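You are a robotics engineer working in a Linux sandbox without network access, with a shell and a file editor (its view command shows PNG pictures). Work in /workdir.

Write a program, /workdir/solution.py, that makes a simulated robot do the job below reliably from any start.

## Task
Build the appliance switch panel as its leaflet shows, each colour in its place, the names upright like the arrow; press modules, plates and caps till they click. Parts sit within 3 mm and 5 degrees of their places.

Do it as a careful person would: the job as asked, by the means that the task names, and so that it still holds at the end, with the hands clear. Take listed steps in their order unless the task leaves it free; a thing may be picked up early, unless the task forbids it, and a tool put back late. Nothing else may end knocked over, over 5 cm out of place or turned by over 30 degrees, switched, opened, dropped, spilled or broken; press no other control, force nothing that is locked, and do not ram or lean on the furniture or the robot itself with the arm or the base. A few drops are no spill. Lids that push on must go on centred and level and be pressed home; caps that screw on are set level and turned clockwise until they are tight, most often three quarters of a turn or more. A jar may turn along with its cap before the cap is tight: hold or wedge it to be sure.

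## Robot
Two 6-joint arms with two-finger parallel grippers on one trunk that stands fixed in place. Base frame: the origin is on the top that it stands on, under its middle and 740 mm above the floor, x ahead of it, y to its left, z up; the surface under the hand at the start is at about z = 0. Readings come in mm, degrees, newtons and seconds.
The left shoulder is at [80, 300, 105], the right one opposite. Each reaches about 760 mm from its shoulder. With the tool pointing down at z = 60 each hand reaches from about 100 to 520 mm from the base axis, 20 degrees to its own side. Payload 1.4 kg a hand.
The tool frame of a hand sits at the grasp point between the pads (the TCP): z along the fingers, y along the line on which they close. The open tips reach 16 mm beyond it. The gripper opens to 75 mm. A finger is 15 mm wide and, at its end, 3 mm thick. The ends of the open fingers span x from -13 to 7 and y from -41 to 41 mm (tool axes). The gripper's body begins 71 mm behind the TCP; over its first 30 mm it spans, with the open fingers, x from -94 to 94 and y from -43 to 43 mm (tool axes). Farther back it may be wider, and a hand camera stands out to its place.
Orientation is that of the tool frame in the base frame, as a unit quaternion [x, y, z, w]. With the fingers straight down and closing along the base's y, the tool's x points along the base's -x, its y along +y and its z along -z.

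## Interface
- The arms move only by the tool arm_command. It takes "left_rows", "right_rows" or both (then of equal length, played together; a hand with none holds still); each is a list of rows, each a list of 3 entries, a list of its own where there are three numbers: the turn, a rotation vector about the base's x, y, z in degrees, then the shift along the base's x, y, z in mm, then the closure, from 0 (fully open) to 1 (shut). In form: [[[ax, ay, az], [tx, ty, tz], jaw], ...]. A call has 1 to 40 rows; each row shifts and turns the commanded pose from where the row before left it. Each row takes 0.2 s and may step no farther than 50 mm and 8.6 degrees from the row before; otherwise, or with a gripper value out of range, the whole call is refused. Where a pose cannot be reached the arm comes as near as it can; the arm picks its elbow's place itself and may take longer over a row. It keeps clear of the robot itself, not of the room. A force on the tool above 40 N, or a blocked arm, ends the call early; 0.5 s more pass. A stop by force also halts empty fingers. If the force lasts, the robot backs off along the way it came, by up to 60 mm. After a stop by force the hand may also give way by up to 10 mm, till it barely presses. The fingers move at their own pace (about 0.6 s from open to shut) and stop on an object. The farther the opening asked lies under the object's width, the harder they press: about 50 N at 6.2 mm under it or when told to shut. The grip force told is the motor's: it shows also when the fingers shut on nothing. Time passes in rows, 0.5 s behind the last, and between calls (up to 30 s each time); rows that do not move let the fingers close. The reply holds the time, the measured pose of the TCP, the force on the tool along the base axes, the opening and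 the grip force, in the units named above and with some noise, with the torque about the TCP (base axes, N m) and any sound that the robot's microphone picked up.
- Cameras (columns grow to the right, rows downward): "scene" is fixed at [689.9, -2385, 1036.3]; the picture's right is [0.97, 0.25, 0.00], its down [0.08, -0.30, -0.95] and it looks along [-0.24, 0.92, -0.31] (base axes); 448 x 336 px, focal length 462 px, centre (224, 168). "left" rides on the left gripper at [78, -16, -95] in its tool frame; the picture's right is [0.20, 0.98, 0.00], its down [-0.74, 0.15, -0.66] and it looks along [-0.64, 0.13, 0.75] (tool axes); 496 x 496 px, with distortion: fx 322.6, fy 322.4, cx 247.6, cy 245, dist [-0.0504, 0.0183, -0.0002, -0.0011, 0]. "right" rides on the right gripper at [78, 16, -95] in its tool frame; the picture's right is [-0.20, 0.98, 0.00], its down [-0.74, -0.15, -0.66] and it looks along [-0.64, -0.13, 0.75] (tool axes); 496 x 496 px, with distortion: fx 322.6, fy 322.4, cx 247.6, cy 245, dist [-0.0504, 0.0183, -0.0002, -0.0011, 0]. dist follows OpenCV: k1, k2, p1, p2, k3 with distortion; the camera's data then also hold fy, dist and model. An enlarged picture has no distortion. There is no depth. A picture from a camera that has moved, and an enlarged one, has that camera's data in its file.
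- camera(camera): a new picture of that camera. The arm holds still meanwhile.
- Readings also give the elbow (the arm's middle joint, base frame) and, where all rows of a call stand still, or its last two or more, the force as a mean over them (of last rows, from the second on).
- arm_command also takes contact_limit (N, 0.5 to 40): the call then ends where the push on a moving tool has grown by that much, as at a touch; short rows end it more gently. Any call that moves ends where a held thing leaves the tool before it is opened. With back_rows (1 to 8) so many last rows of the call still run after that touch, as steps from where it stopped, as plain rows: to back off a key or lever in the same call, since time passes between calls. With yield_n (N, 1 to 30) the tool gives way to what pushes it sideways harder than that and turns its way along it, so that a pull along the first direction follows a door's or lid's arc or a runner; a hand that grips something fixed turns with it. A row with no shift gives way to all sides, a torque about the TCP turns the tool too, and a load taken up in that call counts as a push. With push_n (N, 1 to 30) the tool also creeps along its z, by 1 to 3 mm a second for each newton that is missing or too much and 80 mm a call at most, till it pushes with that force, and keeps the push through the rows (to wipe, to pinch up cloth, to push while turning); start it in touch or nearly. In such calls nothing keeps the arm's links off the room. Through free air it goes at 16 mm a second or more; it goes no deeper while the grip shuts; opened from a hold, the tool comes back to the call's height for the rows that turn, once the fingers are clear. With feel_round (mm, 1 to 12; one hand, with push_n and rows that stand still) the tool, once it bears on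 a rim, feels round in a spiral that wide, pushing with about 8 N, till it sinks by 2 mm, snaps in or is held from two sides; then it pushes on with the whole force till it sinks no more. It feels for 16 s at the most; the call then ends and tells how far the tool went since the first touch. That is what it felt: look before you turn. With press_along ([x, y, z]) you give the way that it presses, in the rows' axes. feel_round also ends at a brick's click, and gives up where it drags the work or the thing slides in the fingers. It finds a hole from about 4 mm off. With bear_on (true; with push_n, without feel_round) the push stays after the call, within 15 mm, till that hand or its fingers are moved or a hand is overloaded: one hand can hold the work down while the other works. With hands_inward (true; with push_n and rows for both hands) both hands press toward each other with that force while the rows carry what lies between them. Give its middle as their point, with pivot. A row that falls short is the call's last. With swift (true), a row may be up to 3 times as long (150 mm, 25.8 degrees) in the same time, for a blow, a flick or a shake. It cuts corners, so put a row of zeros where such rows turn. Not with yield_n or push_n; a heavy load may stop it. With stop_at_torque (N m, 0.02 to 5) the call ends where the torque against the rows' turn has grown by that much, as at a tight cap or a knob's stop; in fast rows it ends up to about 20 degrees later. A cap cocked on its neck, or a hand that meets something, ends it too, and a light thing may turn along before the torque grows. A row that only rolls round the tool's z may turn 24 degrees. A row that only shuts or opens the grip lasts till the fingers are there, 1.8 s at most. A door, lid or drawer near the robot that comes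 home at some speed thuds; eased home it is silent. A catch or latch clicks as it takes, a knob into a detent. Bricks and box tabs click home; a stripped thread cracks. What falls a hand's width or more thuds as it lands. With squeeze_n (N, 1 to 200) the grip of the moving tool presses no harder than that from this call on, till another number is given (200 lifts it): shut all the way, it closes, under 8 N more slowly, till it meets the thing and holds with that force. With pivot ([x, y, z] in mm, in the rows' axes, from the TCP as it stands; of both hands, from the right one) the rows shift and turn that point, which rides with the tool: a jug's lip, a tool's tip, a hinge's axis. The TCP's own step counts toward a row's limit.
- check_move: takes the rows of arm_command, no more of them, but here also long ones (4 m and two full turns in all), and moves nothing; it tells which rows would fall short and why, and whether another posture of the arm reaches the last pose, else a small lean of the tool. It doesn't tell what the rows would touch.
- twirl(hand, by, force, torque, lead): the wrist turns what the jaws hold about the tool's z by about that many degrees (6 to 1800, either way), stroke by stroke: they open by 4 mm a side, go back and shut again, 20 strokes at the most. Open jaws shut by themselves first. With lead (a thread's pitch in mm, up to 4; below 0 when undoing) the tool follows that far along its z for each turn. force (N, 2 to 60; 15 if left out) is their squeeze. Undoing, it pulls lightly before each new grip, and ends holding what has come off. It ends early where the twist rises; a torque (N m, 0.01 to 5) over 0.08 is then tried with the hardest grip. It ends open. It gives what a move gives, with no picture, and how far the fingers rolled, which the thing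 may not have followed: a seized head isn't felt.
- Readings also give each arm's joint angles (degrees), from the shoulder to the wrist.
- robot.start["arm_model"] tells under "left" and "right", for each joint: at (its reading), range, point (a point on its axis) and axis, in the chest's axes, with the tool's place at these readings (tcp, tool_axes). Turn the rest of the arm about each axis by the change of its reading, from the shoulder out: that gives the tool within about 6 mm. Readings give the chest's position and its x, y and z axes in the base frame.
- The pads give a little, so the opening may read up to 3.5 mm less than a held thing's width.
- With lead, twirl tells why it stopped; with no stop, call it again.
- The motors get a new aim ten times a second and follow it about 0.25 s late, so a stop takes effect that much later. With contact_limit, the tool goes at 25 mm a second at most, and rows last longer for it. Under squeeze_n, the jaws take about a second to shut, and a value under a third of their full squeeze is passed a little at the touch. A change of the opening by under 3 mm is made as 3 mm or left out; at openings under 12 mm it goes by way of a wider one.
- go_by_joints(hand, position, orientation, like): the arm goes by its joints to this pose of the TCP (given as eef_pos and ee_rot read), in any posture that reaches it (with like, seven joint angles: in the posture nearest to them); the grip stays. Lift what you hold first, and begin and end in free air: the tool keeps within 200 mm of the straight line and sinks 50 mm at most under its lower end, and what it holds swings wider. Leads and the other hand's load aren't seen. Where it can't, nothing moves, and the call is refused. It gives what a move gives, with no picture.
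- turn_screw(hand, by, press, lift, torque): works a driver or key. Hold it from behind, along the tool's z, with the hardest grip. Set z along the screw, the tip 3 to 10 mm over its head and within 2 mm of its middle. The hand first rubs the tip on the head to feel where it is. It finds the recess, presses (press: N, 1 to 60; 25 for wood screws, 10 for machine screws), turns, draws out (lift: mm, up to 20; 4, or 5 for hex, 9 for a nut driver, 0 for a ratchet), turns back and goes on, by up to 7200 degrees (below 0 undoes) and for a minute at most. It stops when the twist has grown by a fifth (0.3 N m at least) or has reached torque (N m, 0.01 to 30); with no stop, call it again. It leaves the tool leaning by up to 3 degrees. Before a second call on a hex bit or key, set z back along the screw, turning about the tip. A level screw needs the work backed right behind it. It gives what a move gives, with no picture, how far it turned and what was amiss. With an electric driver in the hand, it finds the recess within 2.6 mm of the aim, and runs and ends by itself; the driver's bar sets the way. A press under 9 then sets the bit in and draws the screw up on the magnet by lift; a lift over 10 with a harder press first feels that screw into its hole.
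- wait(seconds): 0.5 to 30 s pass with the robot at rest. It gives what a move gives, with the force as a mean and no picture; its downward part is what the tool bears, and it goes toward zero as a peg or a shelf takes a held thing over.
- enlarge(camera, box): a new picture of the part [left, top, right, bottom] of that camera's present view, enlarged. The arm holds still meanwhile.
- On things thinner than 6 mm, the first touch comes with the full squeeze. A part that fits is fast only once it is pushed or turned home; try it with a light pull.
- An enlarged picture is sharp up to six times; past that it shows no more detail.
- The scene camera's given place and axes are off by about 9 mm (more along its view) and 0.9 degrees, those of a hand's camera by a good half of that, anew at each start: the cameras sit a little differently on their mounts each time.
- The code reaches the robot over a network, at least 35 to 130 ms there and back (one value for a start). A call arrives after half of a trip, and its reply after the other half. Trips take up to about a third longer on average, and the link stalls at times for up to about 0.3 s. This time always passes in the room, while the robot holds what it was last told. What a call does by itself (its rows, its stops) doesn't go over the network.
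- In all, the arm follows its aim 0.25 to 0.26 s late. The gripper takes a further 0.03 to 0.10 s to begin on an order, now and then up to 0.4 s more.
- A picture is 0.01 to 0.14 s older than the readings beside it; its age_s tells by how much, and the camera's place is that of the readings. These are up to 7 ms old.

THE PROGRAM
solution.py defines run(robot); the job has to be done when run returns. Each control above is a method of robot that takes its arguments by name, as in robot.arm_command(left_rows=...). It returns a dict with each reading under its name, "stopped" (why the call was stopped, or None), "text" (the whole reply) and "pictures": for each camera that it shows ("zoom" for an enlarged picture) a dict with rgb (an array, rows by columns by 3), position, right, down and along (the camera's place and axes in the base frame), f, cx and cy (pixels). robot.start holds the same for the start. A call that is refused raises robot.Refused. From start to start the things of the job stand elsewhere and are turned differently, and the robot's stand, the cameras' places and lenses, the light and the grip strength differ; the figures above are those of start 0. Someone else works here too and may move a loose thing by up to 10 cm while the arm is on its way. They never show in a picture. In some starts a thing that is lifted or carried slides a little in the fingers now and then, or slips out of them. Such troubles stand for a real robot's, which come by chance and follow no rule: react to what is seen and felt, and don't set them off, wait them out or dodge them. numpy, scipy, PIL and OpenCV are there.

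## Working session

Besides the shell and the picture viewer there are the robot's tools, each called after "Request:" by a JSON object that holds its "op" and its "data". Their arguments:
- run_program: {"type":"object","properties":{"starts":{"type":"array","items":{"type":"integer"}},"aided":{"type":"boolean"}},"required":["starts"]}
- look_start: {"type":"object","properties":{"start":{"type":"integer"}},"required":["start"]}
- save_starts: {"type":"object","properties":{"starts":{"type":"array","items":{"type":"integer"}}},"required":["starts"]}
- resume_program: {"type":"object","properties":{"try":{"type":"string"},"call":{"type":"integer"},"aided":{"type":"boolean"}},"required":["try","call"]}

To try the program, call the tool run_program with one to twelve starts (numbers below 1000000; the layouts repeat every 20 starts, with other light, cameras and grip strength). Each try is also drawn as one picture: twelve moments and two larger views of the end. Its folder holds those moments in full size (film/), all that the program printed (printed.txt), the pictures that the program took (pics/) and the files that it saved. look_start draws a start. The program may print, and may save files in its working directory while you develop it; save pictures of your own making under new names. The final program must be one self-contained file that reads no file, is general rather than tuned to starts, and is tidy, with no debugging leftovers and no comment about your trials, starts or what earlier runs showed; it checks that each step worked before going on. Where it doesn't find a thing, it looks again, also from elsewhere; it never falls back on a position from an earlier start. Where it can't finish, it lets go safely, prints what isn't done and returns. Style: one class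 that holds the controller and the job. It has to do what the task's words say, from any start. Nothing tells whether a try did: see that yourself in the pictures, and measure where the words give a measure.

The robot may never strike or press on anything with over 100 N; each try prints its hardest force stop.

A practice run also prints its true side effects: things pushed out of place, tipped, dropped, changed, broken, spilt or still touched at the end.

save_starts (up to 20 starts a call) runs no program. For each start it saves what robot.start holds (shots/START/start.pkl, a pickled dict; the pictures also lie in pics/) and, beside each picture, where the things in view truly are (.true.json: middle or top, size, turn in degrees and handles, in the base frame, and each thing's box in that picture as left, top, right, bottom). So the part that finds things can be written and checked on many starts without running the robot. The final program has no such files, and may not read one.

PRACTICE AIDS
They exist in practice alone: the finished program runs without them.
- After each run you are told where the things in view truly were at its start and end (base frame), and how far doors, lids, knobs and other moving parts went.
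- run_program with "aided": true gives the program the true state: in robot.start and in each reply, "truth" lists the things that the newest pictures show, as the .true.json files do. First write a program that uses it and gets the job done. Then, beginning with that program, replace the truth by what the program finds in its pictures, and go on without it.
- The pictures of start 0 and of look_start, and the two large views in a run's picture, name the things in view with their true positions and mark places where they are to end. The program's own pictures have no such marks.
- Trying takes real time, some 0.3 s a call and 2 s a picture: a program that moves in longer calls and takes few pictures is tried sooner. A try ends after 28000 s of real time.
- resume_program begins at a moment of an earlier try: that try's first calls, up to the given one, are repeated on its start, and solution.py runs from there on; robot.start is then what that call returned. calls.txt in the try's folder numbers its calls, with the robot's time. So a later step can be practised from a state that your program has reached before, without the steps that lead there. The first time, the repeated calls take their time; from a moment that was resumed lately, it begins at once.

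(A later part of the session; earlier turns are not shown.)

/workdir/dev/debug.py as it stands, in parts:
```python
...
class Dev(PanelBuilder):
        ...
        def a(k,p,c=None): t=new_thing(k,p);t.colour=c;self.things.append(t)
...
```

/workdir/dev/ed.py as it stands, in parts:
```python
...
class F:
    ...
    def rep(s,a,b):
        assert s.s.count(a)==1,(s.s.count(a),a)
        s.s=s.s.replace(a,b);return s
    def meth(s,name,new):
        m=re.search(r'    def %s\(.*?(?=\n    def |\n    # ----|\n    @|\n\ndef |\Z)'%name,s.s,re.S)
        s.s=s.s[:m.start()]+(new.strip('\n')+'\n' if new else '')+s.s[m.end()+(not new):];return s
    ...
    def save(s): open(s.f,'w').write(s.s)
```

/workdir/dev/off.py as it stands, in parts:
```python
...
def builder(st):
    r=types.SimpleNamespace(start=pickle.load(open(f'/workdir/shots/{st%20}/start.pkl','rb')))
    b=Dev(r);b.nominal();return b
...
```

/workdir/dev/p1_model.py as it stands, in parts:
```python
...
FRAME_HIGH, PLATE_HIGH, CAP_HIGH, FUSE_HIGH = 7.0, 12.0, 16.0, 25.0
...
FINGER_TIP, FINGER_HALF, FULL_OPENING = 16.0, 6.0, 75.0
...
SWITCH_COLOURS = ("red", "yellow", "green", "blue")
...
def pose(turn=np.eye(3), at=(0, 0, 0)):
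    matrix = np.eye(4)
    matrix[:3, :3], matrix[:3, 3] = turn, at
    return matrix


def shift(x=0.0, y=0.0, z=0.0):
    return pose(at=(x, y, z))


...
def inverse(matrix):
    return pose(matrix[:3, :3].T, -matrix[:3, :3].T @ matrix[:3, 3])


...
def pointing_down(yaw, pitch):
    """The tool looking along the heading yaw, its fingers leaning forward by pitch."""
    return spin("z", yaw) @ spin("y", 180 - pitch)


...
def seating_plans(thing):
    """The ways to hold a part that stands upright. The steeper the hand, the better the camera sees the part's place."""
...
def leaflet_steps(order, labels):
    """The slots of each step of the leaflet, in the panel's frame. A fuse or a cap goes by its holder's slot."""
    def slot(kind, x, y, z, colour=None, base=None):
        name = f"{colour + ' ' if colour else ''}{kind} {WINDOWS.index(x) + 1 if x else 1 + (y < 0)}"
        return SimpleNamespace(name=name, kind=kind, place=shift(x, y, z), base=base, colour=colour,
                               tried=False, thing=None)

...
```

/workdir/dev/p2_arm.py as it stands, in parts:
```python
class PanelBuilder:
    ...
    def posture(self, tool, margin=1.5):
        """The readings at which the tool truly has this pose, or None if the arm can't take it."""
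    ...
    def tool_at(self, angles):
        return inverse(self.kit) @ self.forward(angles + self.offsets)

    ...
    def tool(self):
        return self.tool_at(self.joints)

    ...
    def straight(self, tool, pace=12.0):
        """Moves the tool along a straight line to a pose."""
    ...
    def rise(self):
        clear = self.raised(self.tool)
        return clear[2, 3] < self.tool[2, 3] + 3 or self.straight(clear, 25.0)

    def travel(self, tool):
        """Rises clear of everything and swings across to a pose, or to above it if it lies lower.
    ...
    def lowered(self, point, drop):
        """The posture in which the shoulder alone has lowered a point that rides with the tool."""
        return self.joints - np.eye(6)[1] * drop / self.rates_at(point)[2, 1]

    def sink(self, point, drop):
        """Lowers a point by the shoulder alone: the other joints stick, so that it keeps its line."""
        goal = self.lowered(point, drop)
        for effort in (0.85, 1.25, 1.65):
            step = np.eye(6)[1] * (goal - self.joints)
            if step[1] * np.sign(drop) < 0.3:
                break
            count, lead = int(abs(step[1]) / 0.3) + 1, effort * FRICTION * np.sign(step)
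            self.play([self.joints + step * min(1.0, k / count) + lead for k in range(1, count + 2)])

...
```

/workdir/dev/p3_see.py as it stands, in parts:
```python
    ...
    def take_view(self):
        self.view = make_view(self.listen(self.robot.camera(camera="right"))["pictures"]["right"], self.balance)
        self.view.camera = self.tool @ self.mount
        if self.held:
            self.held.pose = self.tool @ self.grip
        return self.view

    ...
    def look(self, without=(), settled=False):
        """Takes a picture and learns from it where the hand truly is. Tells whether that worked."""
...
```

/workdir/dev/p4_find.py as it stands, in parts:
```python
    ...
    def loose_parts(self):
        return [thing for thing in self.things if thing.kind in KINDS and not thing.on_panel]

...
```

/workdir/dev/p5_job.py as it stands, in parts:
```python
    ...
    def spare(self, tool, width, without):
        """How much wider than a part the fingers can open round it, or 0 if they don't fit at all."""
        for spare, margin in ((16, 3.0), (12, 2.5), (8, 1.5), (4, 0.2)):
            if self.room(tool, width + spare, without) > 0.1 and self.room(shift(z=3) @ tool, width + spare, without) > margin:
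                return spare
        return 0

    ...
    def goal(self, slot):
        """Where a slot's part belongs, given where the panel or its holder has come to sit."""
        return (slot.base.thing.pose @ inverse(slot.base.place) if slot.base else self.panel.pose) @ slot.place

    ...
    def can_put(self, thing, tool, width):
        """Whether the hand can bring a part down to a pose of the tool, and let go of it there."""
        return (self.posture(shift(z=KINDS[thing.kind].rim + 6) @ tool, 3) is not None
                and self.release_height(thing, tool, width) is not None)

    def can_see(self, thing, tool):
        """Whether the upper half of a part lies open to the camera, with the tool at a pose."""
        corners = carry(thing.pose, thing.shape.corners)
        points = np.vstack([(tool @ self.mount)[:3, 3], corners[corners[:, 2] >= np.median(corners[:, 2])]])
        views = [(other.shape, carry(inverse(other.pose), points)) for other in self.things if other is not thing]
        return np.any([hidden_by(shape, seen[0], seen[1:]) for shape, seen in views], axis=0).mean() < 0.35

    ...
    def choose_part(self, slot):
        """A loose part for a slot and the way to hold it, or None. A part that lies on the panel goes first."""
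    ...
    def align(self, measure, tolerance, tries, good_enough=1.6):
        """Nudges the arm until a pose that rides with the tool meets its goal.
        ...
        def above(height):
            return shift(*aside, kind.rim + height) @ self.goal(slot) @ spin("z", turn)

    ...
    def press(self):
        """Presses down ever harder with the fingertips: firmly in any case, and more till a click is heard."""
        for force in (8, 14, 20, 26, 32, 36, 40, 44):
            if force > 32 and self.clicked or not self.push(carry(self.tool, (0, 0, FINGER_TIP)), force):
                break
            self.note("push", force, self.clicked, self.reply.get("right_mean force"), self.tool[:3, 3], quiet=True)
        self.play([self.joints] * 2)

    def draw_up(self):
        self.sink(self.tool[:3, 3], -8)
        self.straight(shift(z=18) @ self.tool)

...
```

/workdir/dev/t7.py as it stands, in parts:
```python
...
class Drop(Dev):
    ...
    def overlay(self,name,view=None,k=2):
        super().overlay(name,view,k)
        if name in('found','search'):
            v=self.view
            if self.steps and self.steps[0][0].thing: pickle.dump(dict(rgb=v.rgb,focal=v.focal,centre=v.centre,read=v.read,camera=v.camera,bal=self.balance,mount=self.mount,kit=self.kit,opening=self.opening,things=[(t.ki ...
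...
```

```bash
cd /workdir/dev; cat p5_job.py; cat t7.py
```

```text
    # ------------------------------------------------------------------ planning

    def room(self, tool, opening, without):
        """How near the hand comes to the table or to anything but the given thing."""
        points = carry(tool, hand_points(opening))
        return min([points[:, 2].min()] + [distance_to(thing.shape, carry(inverse(thing.pose), points))
                                           for thing in self.things if thing is not without])

    def spare(self, tool, width, without):
        """How much wider than a part the fingers can open round it, or 0 if they don't fit at all."""
        for spare, margin in ((16, 3.0), (12, 2.5), (8, 1.5), (4, 0.2)):
            if self.room(tool, width + spare, without) > 0.1 and self.room(shift(z=3) @ tool, width + spare, without) > margin:
                return spare
        return 0

    def twist(self, tool):
        """About how far the wrist has to roll for a pose of the tool."""
        return abs(heading(spin("z", 180 - self.bearing(tool[:3, 3])) @ tool))

    def goal(self, slot):
        """Where a slot's part belongs, given where the panel or its holder has come to sit."""
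        return (slot.base.thing.pose @ inverse(slot.base.place) if slot.base else self.panel.pose) @ slot.place

    def release_height(self, thing, tool, width):
        """How far above a pose of the tool the fingers have room to let a part go, or None."""
        for height in (1.5, 5.0, 8.0) if thing.kind == "fuse" else (1.5,):
            if self.room(shift(z=height) @ tool, width + 3, thing) > 0.2:
                return height
        return None

    def can_put(self, thing, tool, width):
        """Whether the hand can bring a part down to a pose of the tool, and let go of it there."""
        return (self.posture(shift(z=KINDS[thing.kind].rim + 6) @ tool, 3) is not None
                and self.release_height(thing, tool, width) is not None)

    def can_see(self, thing, tool):
        """Whether the upper half of a part lies open to the camera, with the tool at a pose."""
        corners = carry(thing.pose, thing.shape.corners)
        points = np.vstack([(tool @ self.mount)[:3, 3], corners[corners[:, 2] >= np.median(corners[:, 2])]])
        views = [(other.shape, carry(inverse(other.pose), points)) for other in self.things if other is not thing]
        return np.any([hidden_by(shape, seen[0], seen[1:]) for shape, seen in views], axis=0).mean() < 0.35

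    def can_take(self, thing, plan):
        """Whether the hand can get at a part in a plan's way. Notes in the plan how wide it may open."""
        tool = thing.pose @ plan.grasp
        taking = self.posture(tool, 4)
        if taking is None or self.posture(shift(z=12) @ tool, 2) is None or not self.can_see(thing, tool):
            return False
        plan.spare = self.spare(tool, plan.width, thing)
        return plan.spare > 0 and self.can_reach(taking + (0, 0, 2, 2, 0, 0))

    def plan_seating(self, thing, goal):
        """The best way to hold a part so that it can be both taken and put in its place, or None."""
        options = []
        for plan, turn in itertools.product(seating_plans(thing), KINDS[thing.kind].turns if lean(thing.pose) < 20 else ()):
            place = goal @ spin("z", turn)
            cost = (plan.cost + 0.08 * (self.twist(thing.pose @ plan.grasp) + self.twist(place @ plan.grasp))
                    + 0.3 * abs(heading(inverse(thing.pose) @ place)))
            options.append((cost, plan, turn))
        barred = set()
        for _, plan, turn in sorted(options, key=lambda option: option[0]):
            if id(plan) not in barred and self.can_put(thing, goal @ spin("z", turn) @ plan.grasp, plan.width):
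                if self.can_take(thing, plan):
                    plan.turn = turn
                    return plan
                barred.add(id(plan))
        return None

    def plan_moving(self, thing, most=180.0):
        """The way to hold a part that lets the hand turn it the farthest upright, or None."""
        plans = [plan for plan in moving_plans(thing) if plan.cost < most]
        plans.sort(key=lambda plan: plan.cost + 0.03 * self.twist(thing.pose @ plan.grasp))
        return next((plan for plan in plans if self.can_take(thing, plan)), None)

    def choose_part(self, slot):
        """A loose part for a slot and the way to hold it, or None. A part that lies on the panel goes first."""
        parts = [thing for thing in self.loose_parts() if thing.kind == slot.kind and thing.colour in (slot.colour, None)]
        parts = [thing for thing in parts if lowest(thing.shape, thing.pose) > TILE_TOP - 3] or parts
        for planner in (lambda thing: self.plan_seating(thing, self.goal(slot)), self.plan_moving):
            for thing in parts:
                plan = planner(thing)
                if plan:
                    return thing, plan
        return None

    def free_spots(self, thing, rest):
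        """The poses in which a part could lie at a rest with room round it, those easiest to reach first."""
        corners = carry(rest, thing.shape.corners)
        halo = grid(*(np.linspace(low - 14, high + 14, int((high - low) / 6) + 6)
                      for low, high in zip(corners.min(0)[:2], corners.max(0)[:2])), 3.0)
        shoulder, edge = carry(inverse(self.kit), self.joint_points[0]), self.board.shape.corners.max(0)[:2]
        spots = grid(range(-340, 341, 30), range(-205, 100, 40), 0)
        spots = spots[np.linalg.norm(carry(self.kit, spots)[:, :2], axis=1) > 260]
        spots[(np.abs(spots[:, :2]) < edge).all(1), 2] = BOARD_TOP
        for spot in sorted(spots, key=lambda spot: abs(np.linalg.norm(spot - shoulder) - 360) - 8 * spot[2]):
            for yaw in sorted(range(0, 360, 20), key=lambda yaw: abs((yaw - self.bearing(spot) + 180) % 360 - 180)):
                place = shift(*spot) @ spin("z", yaw)
                points = carry(place, halo)
                borne = not spot[2] or (np.abs(points[:, :2]) < edge + 6).all()
                if borne and all(other is thing or distance_to(other.shape, carry(inverse(other.pose), points)) > 0
                                 for other in self.things):
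                    yield place

    def ways_down(self):
        """The held part's rests that the hand can bring it near enough to, each with the pose to let go in."""
        thing, grasp = self.held, inverse(self.grip)
        most = {"frame": 0, "plate": 0, "fuse": 7}.get(thing.kind, 18)      # degrees from which it rights itself
        body, hand = carry(grasp, BODY_POINTS), carry(grasp, hand_points(self.opening))
        for rest in [*rests(thing.kind), pointing_down(0, 0) @ self.grip]:
            rolls = [rest @ spin("z", roll) for roll in range(0, 360, 5 if thing.kind in ROUND else 180)]
            turned = min(rolls, key=lambda rolled: (rolled @ grasp)[2, 2] + 2 * abs((rolled @ grasp)[2, 1]))
            hinge = np.cross((turned @ grasp)[:3, 2], (0, 0, -1))
            for tip in range(most + 1):
                place = grounded(thing.shape, moved(turned, np.r_[0, 0, 0, tip * hinge / (np.linalg.norm(hinge) + 1e-9)]))
                low = carry(place, hand)[:, 2].min()
                if carry(place, body)[:, 2].min() > 3 and low > -4:
                    yield grounded(thing.shape, turned), shift(z=max(0.0, 0.8 - low)) @ place
                    break

    def choose_spot(self, slot=None):
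        """Where and how to set the held part down: given a slot, so that it is better placed for that."""
        thing, held_at = self.held, self.held.pose
        for rest, release in self.ways_down():
            tried = 0
            for spot in self.free_spots(thing, rest):
                tool = spot @ release @ inverse(self.grip)
                angles = self.posture(tool, 4)
                if (angles is None or self.posture(shift(z=20) @ tool, 3) is None or self.room(tool, self.opening + 12, thing) < 0.3
                        or self.room(shift(z=4) @ tool, self.opening + 12, thing) < 3 or not self.can_reach(angles)):
                    continue
                thing.pose, tried = spot @ rest, tried + 1
                useful = not slot or (self.plan_seating(thing, self.goal(slot)) if lean(rest) < 1 else self.plan_moving(thing, 54))
                thing.pose = held_at
                if useful:
                    return spot @ release
                if tried > 60:
                    break
        return self.choose_spot() if slot else None

    # ------------------------------------------------------------------ handling

    def align(self, measure, tolerance, tries, good_enough=1.6):
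        """Nudges the arm until a pose that rides with the tool meets its goal.

        measure takes a picture and gives both poses, or None if it can't tell.
        """
        tolerance = np.array(tolerance, float)
        for attempt in range(tries + 1):
            poses = measure(attempt > 0)
            if poses is None:
                return False
            error = gap(*poses)
            self.trace(attempt, error)
            if np.abs(error / tolerance).max() < 1 + (good_enough - 1) * attempt / tries:
                return True
            if attempt < tries:
                self.nudge(poses[0][:3, 3], error, tolerance)
        return False

    def take(self, thing, plan):
        """Closes the fingers on a part. Tells whether they hold it."""
        tips = shift(z=FINGER_TIP)
        over = carry(thing.pose, thing.shape.corners)[:, 2].max() + 12 - (thing.pose @ plan.grasp @ tips)[2, 3]

        def measure(settled, rise):
            if not ((self.look([thing], settled) or self.look_by(thing)) and (settled or self.refit(thing, 6))):
                return None
            goal = shift(z=rise) @ thing.pose @ plan.grasp
            angles = self.easy_posture(goal) if rise else None
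            return self.tool @ tips, (goal if angles is None else self.tool_at(angles)) @ tips

        self.rise()
        self.jaw = 1 - min(plan.width + plan.spare, FULL_OPENING) / FULL_OPENING
        if not self.travel(thing.pose @ plan.grasp) or measure(False, over) is None:
            return False
        self.straight(shift(z=over) @ thing.pose @ plan.grasp, 20.0)
        side = min(2.0, plan.spare / 6)
        if not self.align(lambda settled: measure(settled, over), (side, side, 4, 2.5, 2.5, 2), 12):
            return False
        self.straight(shift(z=1.5) @ thing.pose @ plan.grasp, 8.0)
        if not self.align(lambda settled: measure(settled, 0), (1.2, 1.2, 0.8, 2, 2, 2), 16, 2.0):
            return False
        self.set_opening(0, squeeze_n=KINDS[thing.kind].squeeze)
        self.look([thing])
        spread = (2, 2, 0.15, 1, 1, 2) if lean(thing.pose) < 1 else (2, 2, 0.5, 3, 3, 3)
        place, self.grip_share = self.fit_thing(thing, spread, 4, self.close_up(thing))
        self.note("closed", self.opening, self.reply["right_grasp_force"], gap(thing.pose, place), self.grip_share, quiet=True)
        self.overlay("closed")
        if not -3.5 < self.opening - plan.width < 1.5 or self.grip_share < 0.5:
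            self.set_opening(plan.width + plan.spare)
            return False
        thing.pose, self.held, self.grip, self.grip_width = place, thing, inverse(self.tool) @ place, self.opening
        self.clicked = False
        return True

    def check_fit(self, slot):
        """Looks at the held part and at its place. Tells whether both are seen, and about where they should be."""
        expected = self.tool
        self.look()
        if not self.refit_held() or not (self.view.share > 0.55 or self.look()):
            return False
        if slot.base:
            holder = slot.base.thing
            holder.pose = self.goal(slot.base)
            place, share = self.fit_thing(holder, ON_LEVEL, 0, self.close_up(holder))
            self.note("holder", gap(holder.pose, place), share, quiet=True)
            if share > 0.55 and np.abs(gap(holder.pose, place)[:2]).max() < 1.5:
                holder.pose = place
        return self.view.share > 0.5 and np.abs(gap(expected, self.tool)[:3]).max() < 12

    def arrive(self, slot, turn):
        """Carries the held part to high above its slot. Tells whether the way down is clear."""
        self.straight(shift(z=16) @ self.tool, 4.0)
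        for _ in range(2):
            if self.travel(self.goal(slot) @ spin("z", turn) @ inverse(self.grip)) and self.check_fit(slot):
                self.overlay("arrived")
                slot.tried = True
                return True
            self.note("ASTRAY", slot.name, self.view.share)
            self.overlay("astray")
            self.find_panel()
        return False

    def enter(self, slot, turn, aside):
        """Brings the held part over its place and lowers it past the rim. Tells whether it went in."""
        thing, kind = self.held, KINDS[slot.kind]

        def above(height):
            return shift(*aside, kind.rim + height) @ self.goal(slot) @ spin("z", turn)

        def measure(settled):
            if not self.look(settled=settled):
                return None
            landed = self.tool_at(self.lowered(thing.pose[:3, 3], thing.pose[2, 3] - above(0)[2, 3])) @ self.grip
            landed[2, 3] = thing.pose[2, 3]
            return landed, above(4)

        self.straight(above(6) @ inverse(self.grip), 10.0)
        if not self.check_fit(slot):
            return False
        self.align(measure, (1.5, 1.5, 1.5, 0.8, 0.8, max(0.8, kind.fit[5])), 6)
        for _ in range(3):
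            if not self.align(measure, kind.fit, 30, 2.0):
                return False
            grip = self.grip
            self.refit_held()
            if np.abs(to_twist(inverse(grip) @ self.grip) / kind.fit).max() < 1.5:
                break
        self.overlay("hover")
        self.sink(thing.pose[:3, 3], thing.pose[2, 3] - above(-6)[2, 3])
        self.look()
        self.state("sunk", above(-kind.rim))
        if thing.pose[2, 3] > above(-2.5)[2, 3]:
            self.note("STALLED", slot.name, aside, thing.pose[2, 3] - slot.place[2, 3])
            self.overlay("stalled")
        return thing.pose[2, 3] < above(-2.5)[2, 3]

    def press(self):
        """Presses down ever harder with the fingertips: firmly in any case, and more till a click is heard."""
        for force in (8, 14, 20, 26, 32, 36, 40, 44):
            if force > 32 and self.clicked or not self.push(carry(self.tool, (0, 0, FINGER_TIP)), force):
                break
            self.note("push", force, self.clicked, self.reply.get("right_mean force"), self.tool[:3, 3], quiet=True)
        self.play([self.joints] * 2)

    def draw_up(self):
        self.sink(self.tool[:3, 3], -8)
        self.straight(shift(z=18) @ self.tool)

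    def press_home(self, slot):
        """Lowers a part that has entered its place. One with a latch is pressed firmly; tells whether it clicked."""
        thing, kind = self.held, KINDS[slot.kind]
        height = thing.pose[2, 3] - slot.place[2, 3]
        if not kind.catch:
            release = self.release_height(thing, shift(z=-height) @ self.tool, self.opening + 1) or 1.5
            if height > release + 1.5:
                self.sink(thing.pose[:3, 3], height - release)
            return True
        if height > kind.catch + 3:
            self.straight(shift(z=kind.catch - 1 - height) @ self.tool, 3.0)
        self.press()
        if not self.clicked:
            self.note("NO CLICK", slot.name)
        return self.clicked

    def let_go(self):
        """Opens the fingers as far as there is room, and draws them up."""
        thing, width = self.held, self.opening + 1
        thing.pose, self.held = self.tool @ self.grip, None
        self.play([self.joints] * 2)
        self.set_opening(width + max(3.5, min(12, self.spare(shift(z=4) @ self.tool, width, thing))))
        self.draw_up()

    def sits(self, thing, slot):
        """Whether the last view shows a part in a slot's place."""
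        thing.pose = self.goal(slot)
        view = self.close_up(thing)
        place, share = self.fit_thing(thing, ON_LEVEL, 3, view)
        self.note("sits", slot.name, gap(thing.pose, place), share, quiet=share > 0.55 and np.abs(gap(thing.pose, place)[:3]).max() < 2)
        self.overlay("sits", view)
        return share > 0.5 and np.abs(gap(thing.pose, place)[:2]).max() < 3

    def put(self, slot, plan):
        """Takes the held part to a slot, presses it home and lets go. Tells whether it sits there."""
        thing, kind = self.held, KINDS[slot.kind]

        def goes_home(aside):
            tool = self.goal(slot) @ spin("z", plan.turn) @ inverse(self.grip)
            return (abs(self.opening - plan.width) < 3.5 and self.can_put(thing, tool, plan.width)
                    and self.enter(slot, plan.turn, aside) and self.press_home(slot))

        offs = [np.abs(gap(self.goal(slot) @ spin("z", turn), thing.pose)) for turn in kind.turns]
        if any((off < (3, 3, kind.rim - 2.5, 5, 5, 20)).all() for off in offs):
            self.press_home(slot)       # it has fallen into its slot
        elif not (self.arrive(slot, plan.turn) and any(goes_home(aside) for aside in ASIDES)):
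            return False
        self.let_go()
        self.look([thing])
        return self.sits(thing, slot) or self.clicked

    def press_again(self, slot):
        """Presses on a seated part with the fingertips, astride what may stand in its middle."""
        opening, tips = {"plate": 38.0, "holder": 20.0}.get(slot.kind, 4.0), shift(z=FINGER_TIP)
        top = self.goal(slot) @ shift(z=slot.thing.shape.corners[:, 2].max() + 10)
        hovers = [top @ pointing_down(yaw, pitch) for pitch in range(0, 41, 5) for yaw in (0, 180)]
        hover = next((hover for hover in hovers if self.posture(hover @ inverse(tips), 3) is not None), None)
        self.rise()
        self.jaw, self.clicked = 1 - opening / FULL_OPENING, False
        if hover is None or not (self.travel(hover @ inverse(tips)) and self.look()):
            return
        self.straight(hover @ inverse(tips))
        if self.align(lambda settled: (self.tool @ tips, hover) if self.look(settled=settled) else None,
                      (1, 1, 2, 3, 3, 2), 16):
            self.sink((self.tool @ tips)[:3, 3], 10)
            self.overlay("again")
            self.press()
            self.overlay("again", self.take_view())
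            self.draw_up()

    def check_latches(self, last):
        """Presses the parts round the last slot once more if fewer latches were heard to hold than should."""
        seated = [slot for slot in itertools.chain(*self.steps) if slot.thing and KINDS[slot.kind].catch]
        for slot in sorted(seated, key=lambda slot: np.linalg.norm(slot.place - last.place))[:6]:
            if self.latches + self.doubtful_latches < len(seated):
                self.note("PRESS AGAIN", slot.name, self.latches, len(seated))
                self.press_again(slot)
        self.doubtful_latches = len(seated) - self.latches

    def set_down(self, slot=None):
        """Stands the held part on a free spot, as upright as the hand can turn it."""
        thing = self.held
        self.straight(shift(z=16) @ self.tool, 4.0)
        self.rise()
        self.look()
        self.refit_held()
        if thing.kind == "fuse" and lean(self.grip) < 90:
            self.grip = self.grip @ OTHER_END
        place = self.choose_spot(slot)
        if place is None or not self.travel(place @ inverse(self.grip)):
            raise RuntimeError(f"there is no room to set a {thing.kind} down")
        self.note("SET DOWN", thing.kind, place[:3, 3].round(), heading(place), lean(place), 180 - lean(place @ inverse(self.grip)))
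        self.look()
        self.straight(shift(z=8) @ place @ inverse(self.grip))
        self.look()
        self.overlay("setdown")
        self.sink(thing.pose[:3, 3], thing.pose[2, 3] - place[2, 3] + 0.5)
        self.let_go()

    # ------------------------------------------------------------------ the job

    def try_part(self, slot, thing, plan):
        """Takes a part and seats it, or else sets it down for a better grip. Tells whether it is seated."""
        try:
            if self.take(thing, plan) and plan.turn is not None and self.put(slot, plan):
                return True
            if self.held:
                self.set_down(slot)
        except LookupError:
            self.note("SLIPPED", slot.name, (self.tool @ self.grip)[:3, 3].round())
            thing.pose, self.held = self.tool @ self.grip, None
        return False

    def fill(self, slot):
        """Fetches a part for a slot and puts it in. A part that got away is searched for and taken anew."""
        refusals = 0
        for _ in range(10):
            choice = self.choose_part(slot)
            if choice is None:
                refusals += 1
                if refusals > 2:
                    raise RuntimeError(f"no part within reach was found for the {slot.name}")
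                unfit = [thing for thing in self.loose_parts() if thing.kind == slot.kind]
            else:
                thing, plan = choice
                self.note("part", slot.name, to_twist(thing.pose).round(), to_twist(inverse(pointing_down(0, 0)) @ thing.pose @ plan.grasp).round(), plan.width, plan.spare, plan.turn, quiet=plan.turn is not None and lean(thing.pose) < 1)
                if self.try_part(slot, thing, plan):
                    slot.thing, thing.on_panel, thing.spread = thing, True, ON_LEVEL
                    self.dump("placed")
                    return
                unfit = [thing]
            self.note("AGAIN", slot.name, [thing.pose[:3, 3].round() for thing in unfit])
            for thing in unfit:
                self.forget(thing)
            self.dump("lost")
            self.search((unfit[0] if unfit else self.panel).pose[:3, 3])
        raise RuntimeError(f"the {slot.name} could not be seated")

    def prepare(self):
        """Finds the kit, reads the labels and the leaflet, and finds the parts."""
        self.find_kit()
        labels = self.read_labels()
        self.steps = leaflet_steps(self.read_leaflet(), labels)
        self.survey()
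        if self.missing():
            self.search(self.panel.pose[:3, 3])
        self.note("kit", [slot.name for slot in self.steps[1] + self.steps[4]], self.missing(), quiet=True)
        self.dump("surveyed")

    def build(self):
        for slot in itertools.chain(*self.steps):
            if not slot.thing:
                self.fill(slot)
                self.check_latches(slot)

    def check_result(self):
        """Looks at the parts that are on show. Gives the slots in which none was seen."""
        doubtful = [slot for slot in itertools.chain(*self.steps) if slot.kind in ("switch", "plate", "cap")]
        self.find_panel()
        for turn in (0, 45, -45):
            if doubtful and self.look_at(self.panel.pose[:3, 3], (), turn):
                self.overlay("end")
                doubtful = [slot for slot in doubtful if not self.sits(slot.thing, slot)]
        return doubtful

    def withdraw(self):
        """Sets down whatever the hand holds, and lifts it clear."""
        try:
            if self.held:
                self.set_down()
        except LookupError:
            self.held = None
        self.rise()

    def run(self):
        try:
            self.prepare()
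            self.build()
            doubtful = self.check_result()
            print("Not seen in place: " + ", ".join(slot.name for slot in doubtful) if doubtful else "The panel is built.")
            if self.doubtful_latches > 0:
                print(f"Not heard to click: {self.doubtful_latches} of the latches.")
        except (RuntimeError, self.robot.Refused) as trouble:
            open_slots = [slot.name for slot in itertools.chain(*self.steps) if not slot.thing]
            print(f"Stopped: {trouble}. Not done: {', '.join(open_slots) if self.steps else 'the whole panel'}.")
        try:
            self.withdraw()
        except (RuntimeError, self.robot.Refused) as trouble:
            print(f"The hand is not clear: {trouble}.")


def run(robot):
    PanelBuilder(robot).run()
import os
class Drop(Dev):
    drops={}
    def arrive(self,slot,turn):
        d=self.drops.pop(slot.name,None)
        if d is None: return super().arrive(slot,turn)
        h,dx,dy,ax,ang=d
        self.straight(shift(z=16)@self.tool,4.)
        self.straight(shift(z=h-16)@self.tool,25.)
        if ang or dx or dy:
            t=shift(dx,dy,0)@self.tool@shift(z=16)@spin(ax,ang)@shift(z=-16)
            self.straight(t)
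        t=self.held;self.held=None;self.set_opening(self.opening+14);self.play([self.joints]*5);self.held=t
        raise LookupError
    def overlay(self,name,view=None,k=2):
        super().overlay(name,view,k)
        if name in('found','search'):
            v=self.view
            if self.steps and self.steps[0][0].thing: pickle.dump(dict(rgb=v.rgb,focal=v.focal,centre=v.centre,read=v.read,camera=v.camera,bal=self.balance,mount=self.mount,kit=self.kit,opening=self.opening,things=[(t.kind,t.pose,t.on_panel) for t in self.things]),open(f'v{self.nc:04d}_{name}.pkl','wb'))
    def go(self,names):
        self.prepare()
        for slot in itertools.chain(*self.steps):
            if slot.name in names:
                if slot.name in self.drops:
                    first=self.choose_part(slot)[0]
                    for t in self.loose_parts():
                        if t.kind==slot.kind and t is not first: t.colour='x'
                try: self.fill(slot);self.check_latches(slot)
                except RuntimeError as e:
                    self.note('FAILED',e);self.withdraw()
        for slot in itertools.chain(*self.steps):
            if slot.thing and KINDS[slot.kind].catch: self.note('again',slot.name);self.press_again(slot)
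        self.look_at((0,0));self.overlay('end')
def run(robot):
    b=Drop(robot);n=int(os.getcwd().split('start')[-1].split('/')[0])%4 if 'start' in os.getcwd() else 0
    b.drops={0:{'black fuse 4':(50,0,0,'y',0),'cap 4':(50,0,0,'y',0)},
             1:{'black fuse 4':(50,25,0,'y',20),'cap 4':(50,0,0,'y',45)},
             2:{'holder 4':(70,0,0,'y',40),'black fuse 4':(50,-25,0,'x',10),'cap 4':(90,-10,-30,'y',40)},
             3:{'black fuse 4':(90,90,0,'y',10),'cap 4':(90,-70,0,'y',0)}}[n]
    b.report(lambda:b.go(['frame 2','holder 4','black fuse 4','cap 4']+(['plate 2'] if n==0 else ['frame 1','blue switch 4'] if n==1 else [])))
```

```bash
cd /workdir/dev; cat debug.py full.py g9.py off.py ed.py lg.py
```

```text
import time,pickle,traceback
np.set_printoptions(precision=2,suppress=True,linewidth=220)
def log(line,quiet=False):
    open('log.txt','a').write(line+'\n')
    if not quiet: print(line[:230])
class Spy:
    n=0;last_move=0;pics=0
    def __init__(s,r): s.r=r
    def __getattr__(s,k):
        f=getattr(s.r,k)
        if k in('start','Refused'): return f
        def g(**a):
            s.n+=1;d=f(**a)
            if k in('arm_command','go_by_joints'): s.last_move=s.n
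            if k in('camera','enlarge'): s.pics+=1
            x=[l for l in d['text'].split('\n') if not l.startswith(('left_','right_','chest','clock','right joints allow','stops so far','stopped in'))]
            if k in('camera','enlarge','check_move'): x=[l for l in x if 'heard' in l]
            if x or d.get('stopped'): log(f"!! {s.n} {k} {d.get('clock')} {d.get('stopped')} {x}",k=='arm_command' and x==['heard: snap'] and not d.get('stopped'))
            return d
        return g
class Dev(PanelBuilder):
    verbose=False
    @property
    def nc(self): return self.robot.n
    @classmethod
    def restore(cls,robot,path):
        b=cls.__new__(cls);d=pickle.load(open('/workdir/runs/'+path,'rb'));b.__dict__.update(d);b.robot=Spy(robot);b.robot.n=int(path.split('state_')[1][:4]);b.reply=robot.start
        b.patch()
        return b
    def patch(b):
        for t in b.things:
            t.shape=SHAPES[t.kind];t.spread=ASKEW if getattr(t,'spread',None)==ASKEW else ON_LEVEL
            if not hasattr(t,'on_panel'): t.on_panel=t.placed or t.kind=='panel'
        b.board,b.panel=[[t for t in b.things if t.kind==k][0] for k in('board','panel')]
        b.doubtful_latches=0;b.latches=sum(bool(s.thing and KINDS[s.kind].catch) for s in itertools.chain(*b.steps))
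        b.search_turns=itertools.cycle((0,-60,30,-90))
        for s in itertools.chain(*b.steps):
            s.tried=getattr(s,'tried',False)
            if s.kind not in('fuse','cap'): s.base=None
        for s in itertools.chain(*b.steps):
            if s.thing: s.thing.pose=b.goal(s)
    def __init__(self,robot): super().__init__(Spy(robot))
    def note(self,*a,quiet=False):
        log(' '.join(str(round(float(x),2) if isinstance(x,(float,np.floating)) else x) for x in (self.nc,)+a),quiet and not self.verbose)
    def trace(self, attempt, error):
        self.last=(attempt,error,round(self.view.share,2))
    def align(self,*a,**k):
        self.last=();r=super().align(*a,**k);self.note('   align',r,*self.last,quiet=r or a[2]==6);return r
    def look(self,*a,**k):
        r=super().look(*a,**k)
        if self.view.share<0.56: self.note('look',r,self.view.share,quiet=r and self.view.share>0.5);self.overlay('badlook')
        return r
    def state(self,tag,goal):
        t=self.held;r=self.reply;place,share=self.fit_thing(t,(2,2,2,2,2,2),3)
        self.note(tag,t.kind,'off',gap(goal,t.pose),'fit',gap(goal,place),share,'F',r.get('right_mean force'),self.opening,quiet=True)
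    def overlay(self,name,view=None,k=2):
        v=view or self.view;im=cv2.resize(v.rgb[...,::-1],None,fx=k,fy=k,interpolation=cv2.INTER_CUBIC)
        for things,c in (([t for t in self.things if t is not self.held],(0,255,0)),([self.held] if self.held else [],(255,0,255))):
            if things:
                P,_=self.visible_edges(v,things)
                for x,y in ((project(v,carry(inverse(v.camera),P))+.5)*k).astype(int): im[y-1:y+1,x]=c
        cv2.imwrite(f'o{self.nc:04d}_{name}.jpg',im[::-1,::-1],[1,88])
    def nominal(self):
        self.kit=shift(357,-279,0)@spin('z',-45)
        def a(k,p,c=None): t=new_thing(k,p);t.colour=c;self.things.append(t)
        for y in (4,90): a('frame',shift(-285,y,20));a('plate',shift(285,y,20))
        for k in range(4):
            a('holder',shift(-160-60*k,-85,12));a('switch',shift(160+60*k,-85,12),('yellow','blue','red','green')[k])
            a('cap',shift(163.4,-22+43*k,12));a('fuse',shift(*RACK_HOLES[k],15.2),('black','red','red','black')[k])
    def dump(self,name):
        pickle.dump({k:v for k,v in self.__dict__.items() if k not in('robot','reply','view','search_turns')},open(f'state_{self.robot.last_move:04d}_{name}.pkl','wb'))
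    def report(self,f):
        t0=time.time()
        try: f()
        except Exception: log(traceback.format_exc(),True);print(traceback.format_exc()[-420:]);self.dump('error')
        log(f"END placed {sum(t.on_panel for t in self.things)-1} calls {self.nc} pics {self.robot.pics} clock {self.reply['clock']} real {time.time()-t0:.0f} cpu {time.process_time():.0f}")
def run(robot):
    b=Dev(robot);b.report(b.run)
from off import *
import time
b=builder(14);b.can_reach=lambda a:True
b.steps=leaflet_steps(SWITCH_COLOURS,('red','black','red','black'))
for slot in itertools.chain(*b.steps):
    t0=time.time();t,p=b.choose_part(slot);print(slot.name,t.pose[:2,3],to_twist(inverse(pointing_down(0,0))@p.grasp).round(),p.spare,p.turn,round(time.time()-t0,1))
    t.pose=b.goal(slot);t.on_panel=True;slot.thing=t
import sys,pickle,glob,types
sys.path.insert(0,'/workdir')
exec(''.join(open('/workdir/dev/'+f).read() for f in ('p1_model.py','p2_arm.py','p3_see.py','p4_find.py','p5_job.py','debug.py')))
def builder(st):
    r=types.SimpleNamespace(start=pickle.load(open(f'/workdir/shots/{st%20}/start.pkl','rb')))
    b=Dev(r);b.nominal();return b
def view_of(d,bal=1.):
    v=make_view(dict(rgb=d['rgb'],f=d['focal'][0],fy=d['focal'][1],cx=d['centre'][0]+.5,cy=d['centre'][1]+.5,right=d['read'][:3,0],down=d['read'][:3,1],along=d['read'][:3,2],position=d['read'][:3,3]),bal)
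    v.camera=d['camera'];return v
import json
def load(f,bal=1.):
    d=json.load(open(f[:-3]+'json'));d['rgb']=cv2.imread(f)[...,::-1].copy();return make_view(d,bal)
def saved(run,n):
    f=sorted(glob.glob(f'/workdir/runs/{run}*/v{n:04d}*.pkl'))[0];d=pickle.load(open(f,'rb'))
    b=builder(0);b.view=view_of(d,d['bal']);b.mount=d['mount'];b.kit=d['kit'];b.balance=d['bal']
    b.reply=dict(b.reply,right_gripper_width=d['opening'])
    b.things=[new_thing(k,p) for k,p,_ in d['things']]
    for t,e in zip(b.things,d['things']): t.on_panel=e[2]
    b.board,b.panel=[[t for t in b.things if t.kind==k][0] for k in('board','panel')]
    return b
def replay(run,pic,state=None):
    r=sorted(glob.glob(f'/workdir/runs/{run}*'))[0]
    d=pickle.load(open(sorted(glob.glob(r+f'/state_{state or ""}*'))[0],'rb'))
    b=builder(0);told=b.mount;b.__dict__.update(d);b.patch()
    b.view=load(f'{r}/pics/{pic:03d}_right.png',b.balance);b.view.camera=inverse(b.kit)@b.view.read@inverse(told)@b.mount
    b.view.camera,s=b.fit_camera(b.view,b.kit_things(),44,(8,8,8,3,3,3));print('share',s)
    return b
import re
class F:
    def __init__(s,f): s.f=f;s.s=open(f).read()
    def rep(s,a,b):
        assert s.s.count(a)==1,(s.s.count(a),a)
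        s.s=s.s.replace(a,b);return s
    def meth(s,name,new):
        m=re.search(r'    def %s\(.*?(?=\n    def |\n    # ----|\n    @|\n\ndef |\Z)'%name,s.s,re.S)
        s.s=s.s[:m.start()]+(new.strip('\n')+'\n' if new else '')+s.s[m.end()+(not new):];return s
    def func(s,name,new):
        m=re.search(r'^def %s\(.*?(?=\n\n[^ \n]|\Z)'%name,s.s,re.S|re.M)
        s.s=s.s[:m.start()]+new.strip('\n')+'\n'+s.s[m.end():];return s
    def save(s): open(s.f,'w').write(s.s)
import sys,glob,re
run=sorted(glob.glob(f'/workdir/runs/{sys.argv[1]}*'))[0];a,b=int(sys.argv[2]),int(sys.argv[3]);skip=sys.argv[4] if len(sys.argv)>4 else 'nudge|seen|inspect'
for l in open(run+'/log.txt'):
    m=re.match(r'(?:!! )?(\d+) ',l)
    if m and a<=int(m[1])<=b and not re.search(skip,l): print(re.sub(r' +',' ',l.rstrip())[:200])
```

```bash
cd /workdir/dev; cat > /tmp/e.py <<'EOF'
from ed import F
f=F('p5_job.py')
f.meth('press_again','''
    def press_again(self, slot):
        """Presses on a seated part with the fingertips, astride what may stand in its middle."""
        opening, height = {"plate": (38.0, 10.0), "holder": (20.0, CAP_HIGH + 6)}.get(slot.kind, (4.0, 10.0))
        top, tips = self.goal(slot) @ shift(z=slot.thing.shape.corners[:, 2].max() + height), shift(z=FINGER_TIP)
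        hovers = [top @ pointing_down(yaw, pitch) for pitch in range(0, 41, 5) for yaw in (0, 180)]
        hover = next((hover for hover in hovers if self.posture(hover @ inverse(tips), 3) is not None), None)

        def measure(settled):
            return (self.landing(self.tool @ tips, height), hover) if self.look(settled=settled) else None

        self.rise()
        self.jaw, self.clicked = 1 - opening / FULL_OPENING, False
        if hover is None or not (self.travel(hover @ inverse(tips)) and self.look()):
            return
        self.straight(hover @ inverse(tips))
        if self.align(measure, (0.8, 0.8, 2, 3, 3, 2), 16):
            self.sink((self.tool @ tips)[:3, 3], height)
            self.overlay("again")
            self.press()
            self.overlay("again", self.take_view())
            self.sink(self.tool[:3, 3], 2 - height)
            self.draw_up()
''')
f.rep('''            if not self.look(settled=settled):
                return None
            landed = self.tool_at(self.lowered(thing.pose[:3, 3], thing.pose[2, 3] - above(0)[2, 3])) @ self.grip
            landed[2, 3] = thing.pose[2, 3]
            return landed, above(4)
''','''            if not self.look(settled=settled):
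                return None
            return self.landing(thing.pose, thing.pose[2, 3] - above(0)[2, 3]), above(4)
''')
f.rep('''        self.straight(shift(z=8) @ place @ inverse(self.grip))
        self.look()
        self.overlay("setdown")
''','''        self.straight(shift(z=8) @ place @ inverse(self.grip))
        self.align(lambda settled: (self.landing(thing.pose, 8), shift(z=8) @ place) if self.look(settled=settled) else None,
                   (4, 4, 4, 1.2, 1.2, 5), 8)
        self.overlay("setdown")
''')
f.rep('for _ in range(10):\n            choice','for _ in range(14):\n            choice')
f.save()
f=F('p2_arm.py')
f.rep('''    def sink(self, point, drop):''','''    def landing(self, place, drop):
        """A pose that rides with the tool as it will be once it has sunk by so much, but at its present height."""
        landed = self.tool_at(self.lowered(place[:3, 3], drop)) @ inverse(self.tool) @ place
        return shift(z=place[2, 3] - landed[2, 3]) @ landed

    def sink(self, point, drop):''')
f.save()
EOF
python3 /tmp/e.py && python3 g9.py
```

```text
Traceback (most recent call last):
  File "/tmp/e.py", line 1, in <module>
    from ed import F
ModuleNotFoundError: No module named 'ed'
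```

```bash
cd /workdir/dev; PYTHONPATH=. python3 /tmp/e.py && python3 g9.py
```

```text
frame 1 [-285.    4.] [ -0.   0. -17.   0.   0.   0.] 16 0 0.0
frame 2 [-285.   90.] [ -0.   0. -17.   0.   0.   0.] 16 0 0.0
blue switch 4 [220. -85.] [ -0.   0. -40.   0.   0.   0.] 16 0 0.0
green switch 3 [340. -85.] [  7.   0. -41.   0. -25.   0.] 16 0 0.2
yellow switch 2 [160. -85.] [ -0.   0. -40.   0.   0.   0.] 16 0 0.0
red switch 1 [280. -85.] [  4.   0. -41.   0. -15.   0.] 16 0 0.1
holder 4 [-160.  -85.] [ -0.   0. -40.   0.   0.   0.] 16 0 0.0
holder 3 [-220.  -85.] [ -0.   0. -40.   0.   0.   0.] 16 0 0.0
holder 2 [-280.  -85.] [ -0.   0. -40.   0.   0.   0.] 16 0 0.0
holder 1 [-340.  -85.] [ -0.  -0. -48.  -0.   0. -90.] 16 0 0.0
plate 1 [285.   4.] [  5.   0. -20.   0. -20.   0.] 16 0 0.1
plate 2 [285.  90.] [  8.   0. -20.   0. -30.   0.] 16 0 0.2Traceback (most recent call last):
  File "/workdir/dev/g9.py", line 6, in <module>
    t0=time.time();t,p=b.choose_part(slot);print(slot.name,t.pose[:2,3],to_twist(inverse(pointing_down(0,0))@p.grasp).round(),p.spare,p.turn,round(time.time()-t0,1))
                   ^^^
TypeError: cannot unpack non-iterable NoneType object
```

```bash
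cd /workdir/dev; grep -h " part .*\(fuse\|cap\)" ../runs/028*start200*/log.txt | cut -c1-200; cat > g12.py <<'EOF'
from off import *
b=builder(14);b.can_reach=lambda a:True
b.steps=leaflet_steps(SWITCH_COLOURS,('red','black','red','black'))
for slot in itertools.chain(*b.steps):
    if slot.kind=='fuse': break
    t,p=b.choose_part(slot)
    t.pose=b.goal(slot);t.on_panel=True;slot.thing=t
for t in b.loose_parts():
  if t.kind=='fuse':
    print(t.colour,t.pose[:3,3],slot.name)
    n=np.zeros(5,int)
    for p in seating_plans(t):
        tool=t.pose@p.grasp
        n+=[1,b.posture(tool,4) is not None,b.can_see(t,tool),b.spare(tool,p.width,t)>0,b.can_put(t,b.goal(slot)@p.grasp,p.width)]
    print(n)
EOF
python3 g12.py
```

```text
686 part black fuse 4 [-165.   -9.   15.    0.    0.    0.] [165.  -9. -49.  -0.   0. -60.] 6.2 16 0
729 part red fuse 3 [-165.   63.   15.    0.    0.    0.] [165.  63. -49.  -0.   0. -60.] 6.2 16 0
776 part black fuse 2 [-165.  100.   15.    0.    0.    0.] [165. 100. -49.  -0.   0. -60.] 6.2 16 0
825 part red fuse 1 [-165.   27.   15.    0.    0.    0.] [165.  27. -49.  -0.   0. -60.] 6.2 16 0
872 part cap 4 [163. -22.  12.   0.  -0. -65.] [-163.  -22.  -35.   -0.   -0.  -25.] 15.0 16 300
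925 part cap 3 [163.  65.  12.   0.  -0. -65.] [-162.   64.  -35.   -1.   -5.  -25.] 15.0 16 300
973 part cap 2 [163.  22.  12.   0.  -0. -65.] [-162.   21.  -35.   -1.   -5.  -25.] 15.0 16 300
1024 part cap 1 [163. 108.  12.   0.  -0. -65.] [-163.  105.  -36.   -7.   -8.  -85.] 15.0 16 300
black [-165.    -9.    15.2] black fuse 4
[84 57  0 81 52]
red [-165.    27.    15.2] black fuse 4
[84 55  0 79 52]
red [-165.    63.    15.2] black fuse 4
[84 55  0 80 52]
black [-165.    99.    15.2] black fuse 4
[84 55  0 81 52]
```

```bash
cd /workdir/dev; cat > /tmp/e.py <<'EOF'
from ed import F
f=F('p5_job.py')
f.rep('''        points = np.vstack([(tool @ self.mount)[:3, 3], corners[corners[:, 2] >= np.median(corners[:, 2])]])
''','''        upper = corners[corners[:, 2] > corners[:, 2].max() - 0.55 * np.ptp(corners[:, 2])]
        points = np.vstack([(tool @ self.mount)[:3, 3], upper])
''')
f.save()
EOF
PYTHONPATH=. python3 /tmp/e.py && python3 g9.py | tail -9; (python3 g10.py fuse 1 8 > /tmp/a.txt &  python3 g10.py cap 1 5 > /tmp/b.txt; wait); cat /tmp/a.txt /tmp/b.txt | cut -c1-220
```

```text
plate 2 [285.  90.] [  8.   0. -20.   0. -30.   0.] 16 0 0.2
black fuse 4 [-165.   -9.] [ -0.  -0. -34.  -0.   0. -60.] 16 0 0.1
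red fuse 3 [-165.   27.] [ -0.  -0. -34.  -0.   0. -60.] 16 0 0.1
black fuse 2 [-165.   99.] [ -0.  -0. -34.  -0.   0. -60.] 16 0 0.1
red fuse 1 [-165.   63.] [ -0.  -0. -34.  -0.   0. -60.] 16 0 0.1
cap 4 [163.4 -22. ] [ -0.  -0. -23.  -0.   0. -30.] 16 0 0.1
cap 3 [163.4  21. ] [ -0.  -0. -23.  -0.   0. -30.] 16 0 0.1
cap 2 [163.4  64. ] [  1.  -1. -23.  -1.  -5. -30.] 16 0 0.1
cap 1 [163.4 107. ] [ -0.  -3. -24.  -8.  -8. -90.] 16 0 0.5
[-161.  -58.   15.] l90 | c51>[140. -86.  12.] l4 hand47 | SEAT 1s
[-168.  -47.   15.] l90 | c51>[140. -86.  12.] l4 hand47 | SEAT 1s
[-116.  -21.   37.] l90 | c51>[140. -86.  12.] l4 hand47 | SEAT 1s
[-157.  -74.   15.] l90 | c51>[140. -86.  12.] l4 hand47 | SEAT 0s
[-130.   18.   15.] l90 | c90>[142. -73.  16.] l90 hand0 | c51>[140. -86.  12.] l4 hand47 | SEAT 2s
[-203.   -9.   15.] l90 | c84>[142. -73.  16.] l90 hand6 | c51>[140. -86.  12.] l4 hand47 | SEAT 2s
[-80. -45.  37.] l90 | c94>[142. -97.  15.] l90 hand1 | c51>[140. -86.  12.] l4 hand47 | SEAT 49s
[-86.  -1.  37.] l90 | c51>[140. -86.  12.] l4 hand47 | SEAT 1s
[164. -33.  19.] l90 | c84>[141. -77.  19.] l90 hand6 | c51>[140. -86.  13.] l8 hand43 | SEAT 1s
[143. -88.  19.] l90 | c78>[139. -77.  19.] l90 hand12 | c51>[140. -86.  13.] l8 hand43 | SEAT 1s
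[114. -49.  42.] l90 | c78>[141. -77.  19.] l90 hand12 | c51>[140. -86.  13.] l8 hand43 | SEAT 1s
[193. -42.  19.] l90 | c66>[141. -77.  19.] l90 hand24 | c51>[140. -86.  13.] l8 hand43 | SEAT 1s
[150. -81.  20.] l180 | c141>[141. -93.  22.] l99 hand42 | c60>[140. -87.  14.] l17 hand43 | SEAT 39s
```

```bash
cd /workdir/dev; cat > strip.py <<'EOF'
import ast,sys
src=''.join(open('/workdir/dev/'+f).read() for f in ('p1_model.py','p2_arm.py','p3_see.py','p4_find.py','p5_job.py'))
def dbg(n):
    if isinstance(n,ast.Expr) and isinstance(n.value,ast.Call) and isinstance(n.value.func,ast.Attribute):
        f=n.value.func
        return isinstance(f.value,ast.Name) and f.value.id=='self' and f.attr in('note','trace','state','overlay','dump')
    return isinstance(n,ast.If) and not n.orelse and all(dbg(b) for b in n.body)
drop=set()
for n in ast.walk(ast.parse(src)):
    if dbg(n): drop|=set(range(n.lineno,n.end_lineno+1))
out=''.join(l for k,l in enumerate(src.splitlines(True),1) if k not in drop)
ast.parse(out)
open(sys.argv[1],'w').write(out)
for k,l in enumerate(out.splitlines(),1):
    if len(l)>120: print('long',k,len(l),l.strip()[:60])
t=ast.parse(out)
import collections,re
words=collections.Counter(re.findall(r'[A-Za-z_]\w*',out))
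for n in ast.walk(t):
    if isinstance(n,ast.FunctionDef):
        if words[n.name]<2: print('unused def',n.name)
        st={x.id for x in ast.walk(n) if isinstance(x,ast.Name) and isinstance(x.ctx,ast.Store)}|{a.arg for a in n.args.args}
        ld={x.id for x in ast.walk(n) if isinstance(x,ast.Name) and isinstance(x.ctx,ast.Load)}
        for v in st-ld-{'_'}: print('unused var',n.name,v)
    if isinstance(n,ast.Name) and isinstance(n.ctx,ast.Store) and n.id.isupper() and words[n.id]<2: print('unused const',n.id)
    if isinstance(n,ast.Attribute) and isinstance(n.ctx,ast.Store) and words[n.attr]<2: print('unused attr',n.attr)
print(len(out.splitlines()),'lines')
EOF
python3 strip.py /tmp/clean.py; ./build.sh t7.py
```

```text
long 356 121 """The ways to hold a part that stands upright. The steeper 
long 679 122 if np.abs(steps - step).max() < 0.25 * pitch and (np.linalg.
long 1026 123 return sample(view.smooth, project(view, carry(inverse(view.
long 1221 133 labels = [self.colours_at(self.view, self.panel, grid(x + np
long 1264 122 thing = max(rivals, key=lambda thing: thing.share + 0.06 * (
long 1299 132 colours = self.colours_at(view, thing, grid(np.arange(-7, 7.
long 1326 127 groups.append([shift(z=level) @ spin("z", self.bearing(centr
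long 1330 129 ends = [np.eye(4), shift(*middle) @ spin("y", 180) @ shift(*
long 1382 127 if thing.kind != "fuse" and self.in_sight(self.view, carry(t
long 1414 127 if self.room(tool, width + spare, without) > 0.1 and self.ro
long 1458 124 for plan, turn in itertools.product(seating_plans(thing), KI
long 1480 122 parts = [thing for thing in self.loose_parts() if thing.kind
long 1517 122 place = grounded(thing.shape, moved(turned, np.r_[0, 0, 0, t
long 1531 132 if (angles is None or self.posture(shift(z=20) @ tool, 3) is
long 1535 131 useful = not slot or (self.plan_seating(thing, self.goal(slo
long 1748 125 self.align(lambda settled: (self.landing(thing.pose, 8), shi
long 1825 123 print("Not seen in place: " + ", ".join(slot.name for slot i
unused def levelled
unused def __init__
unused const PIN_TOP
1838 lines
```

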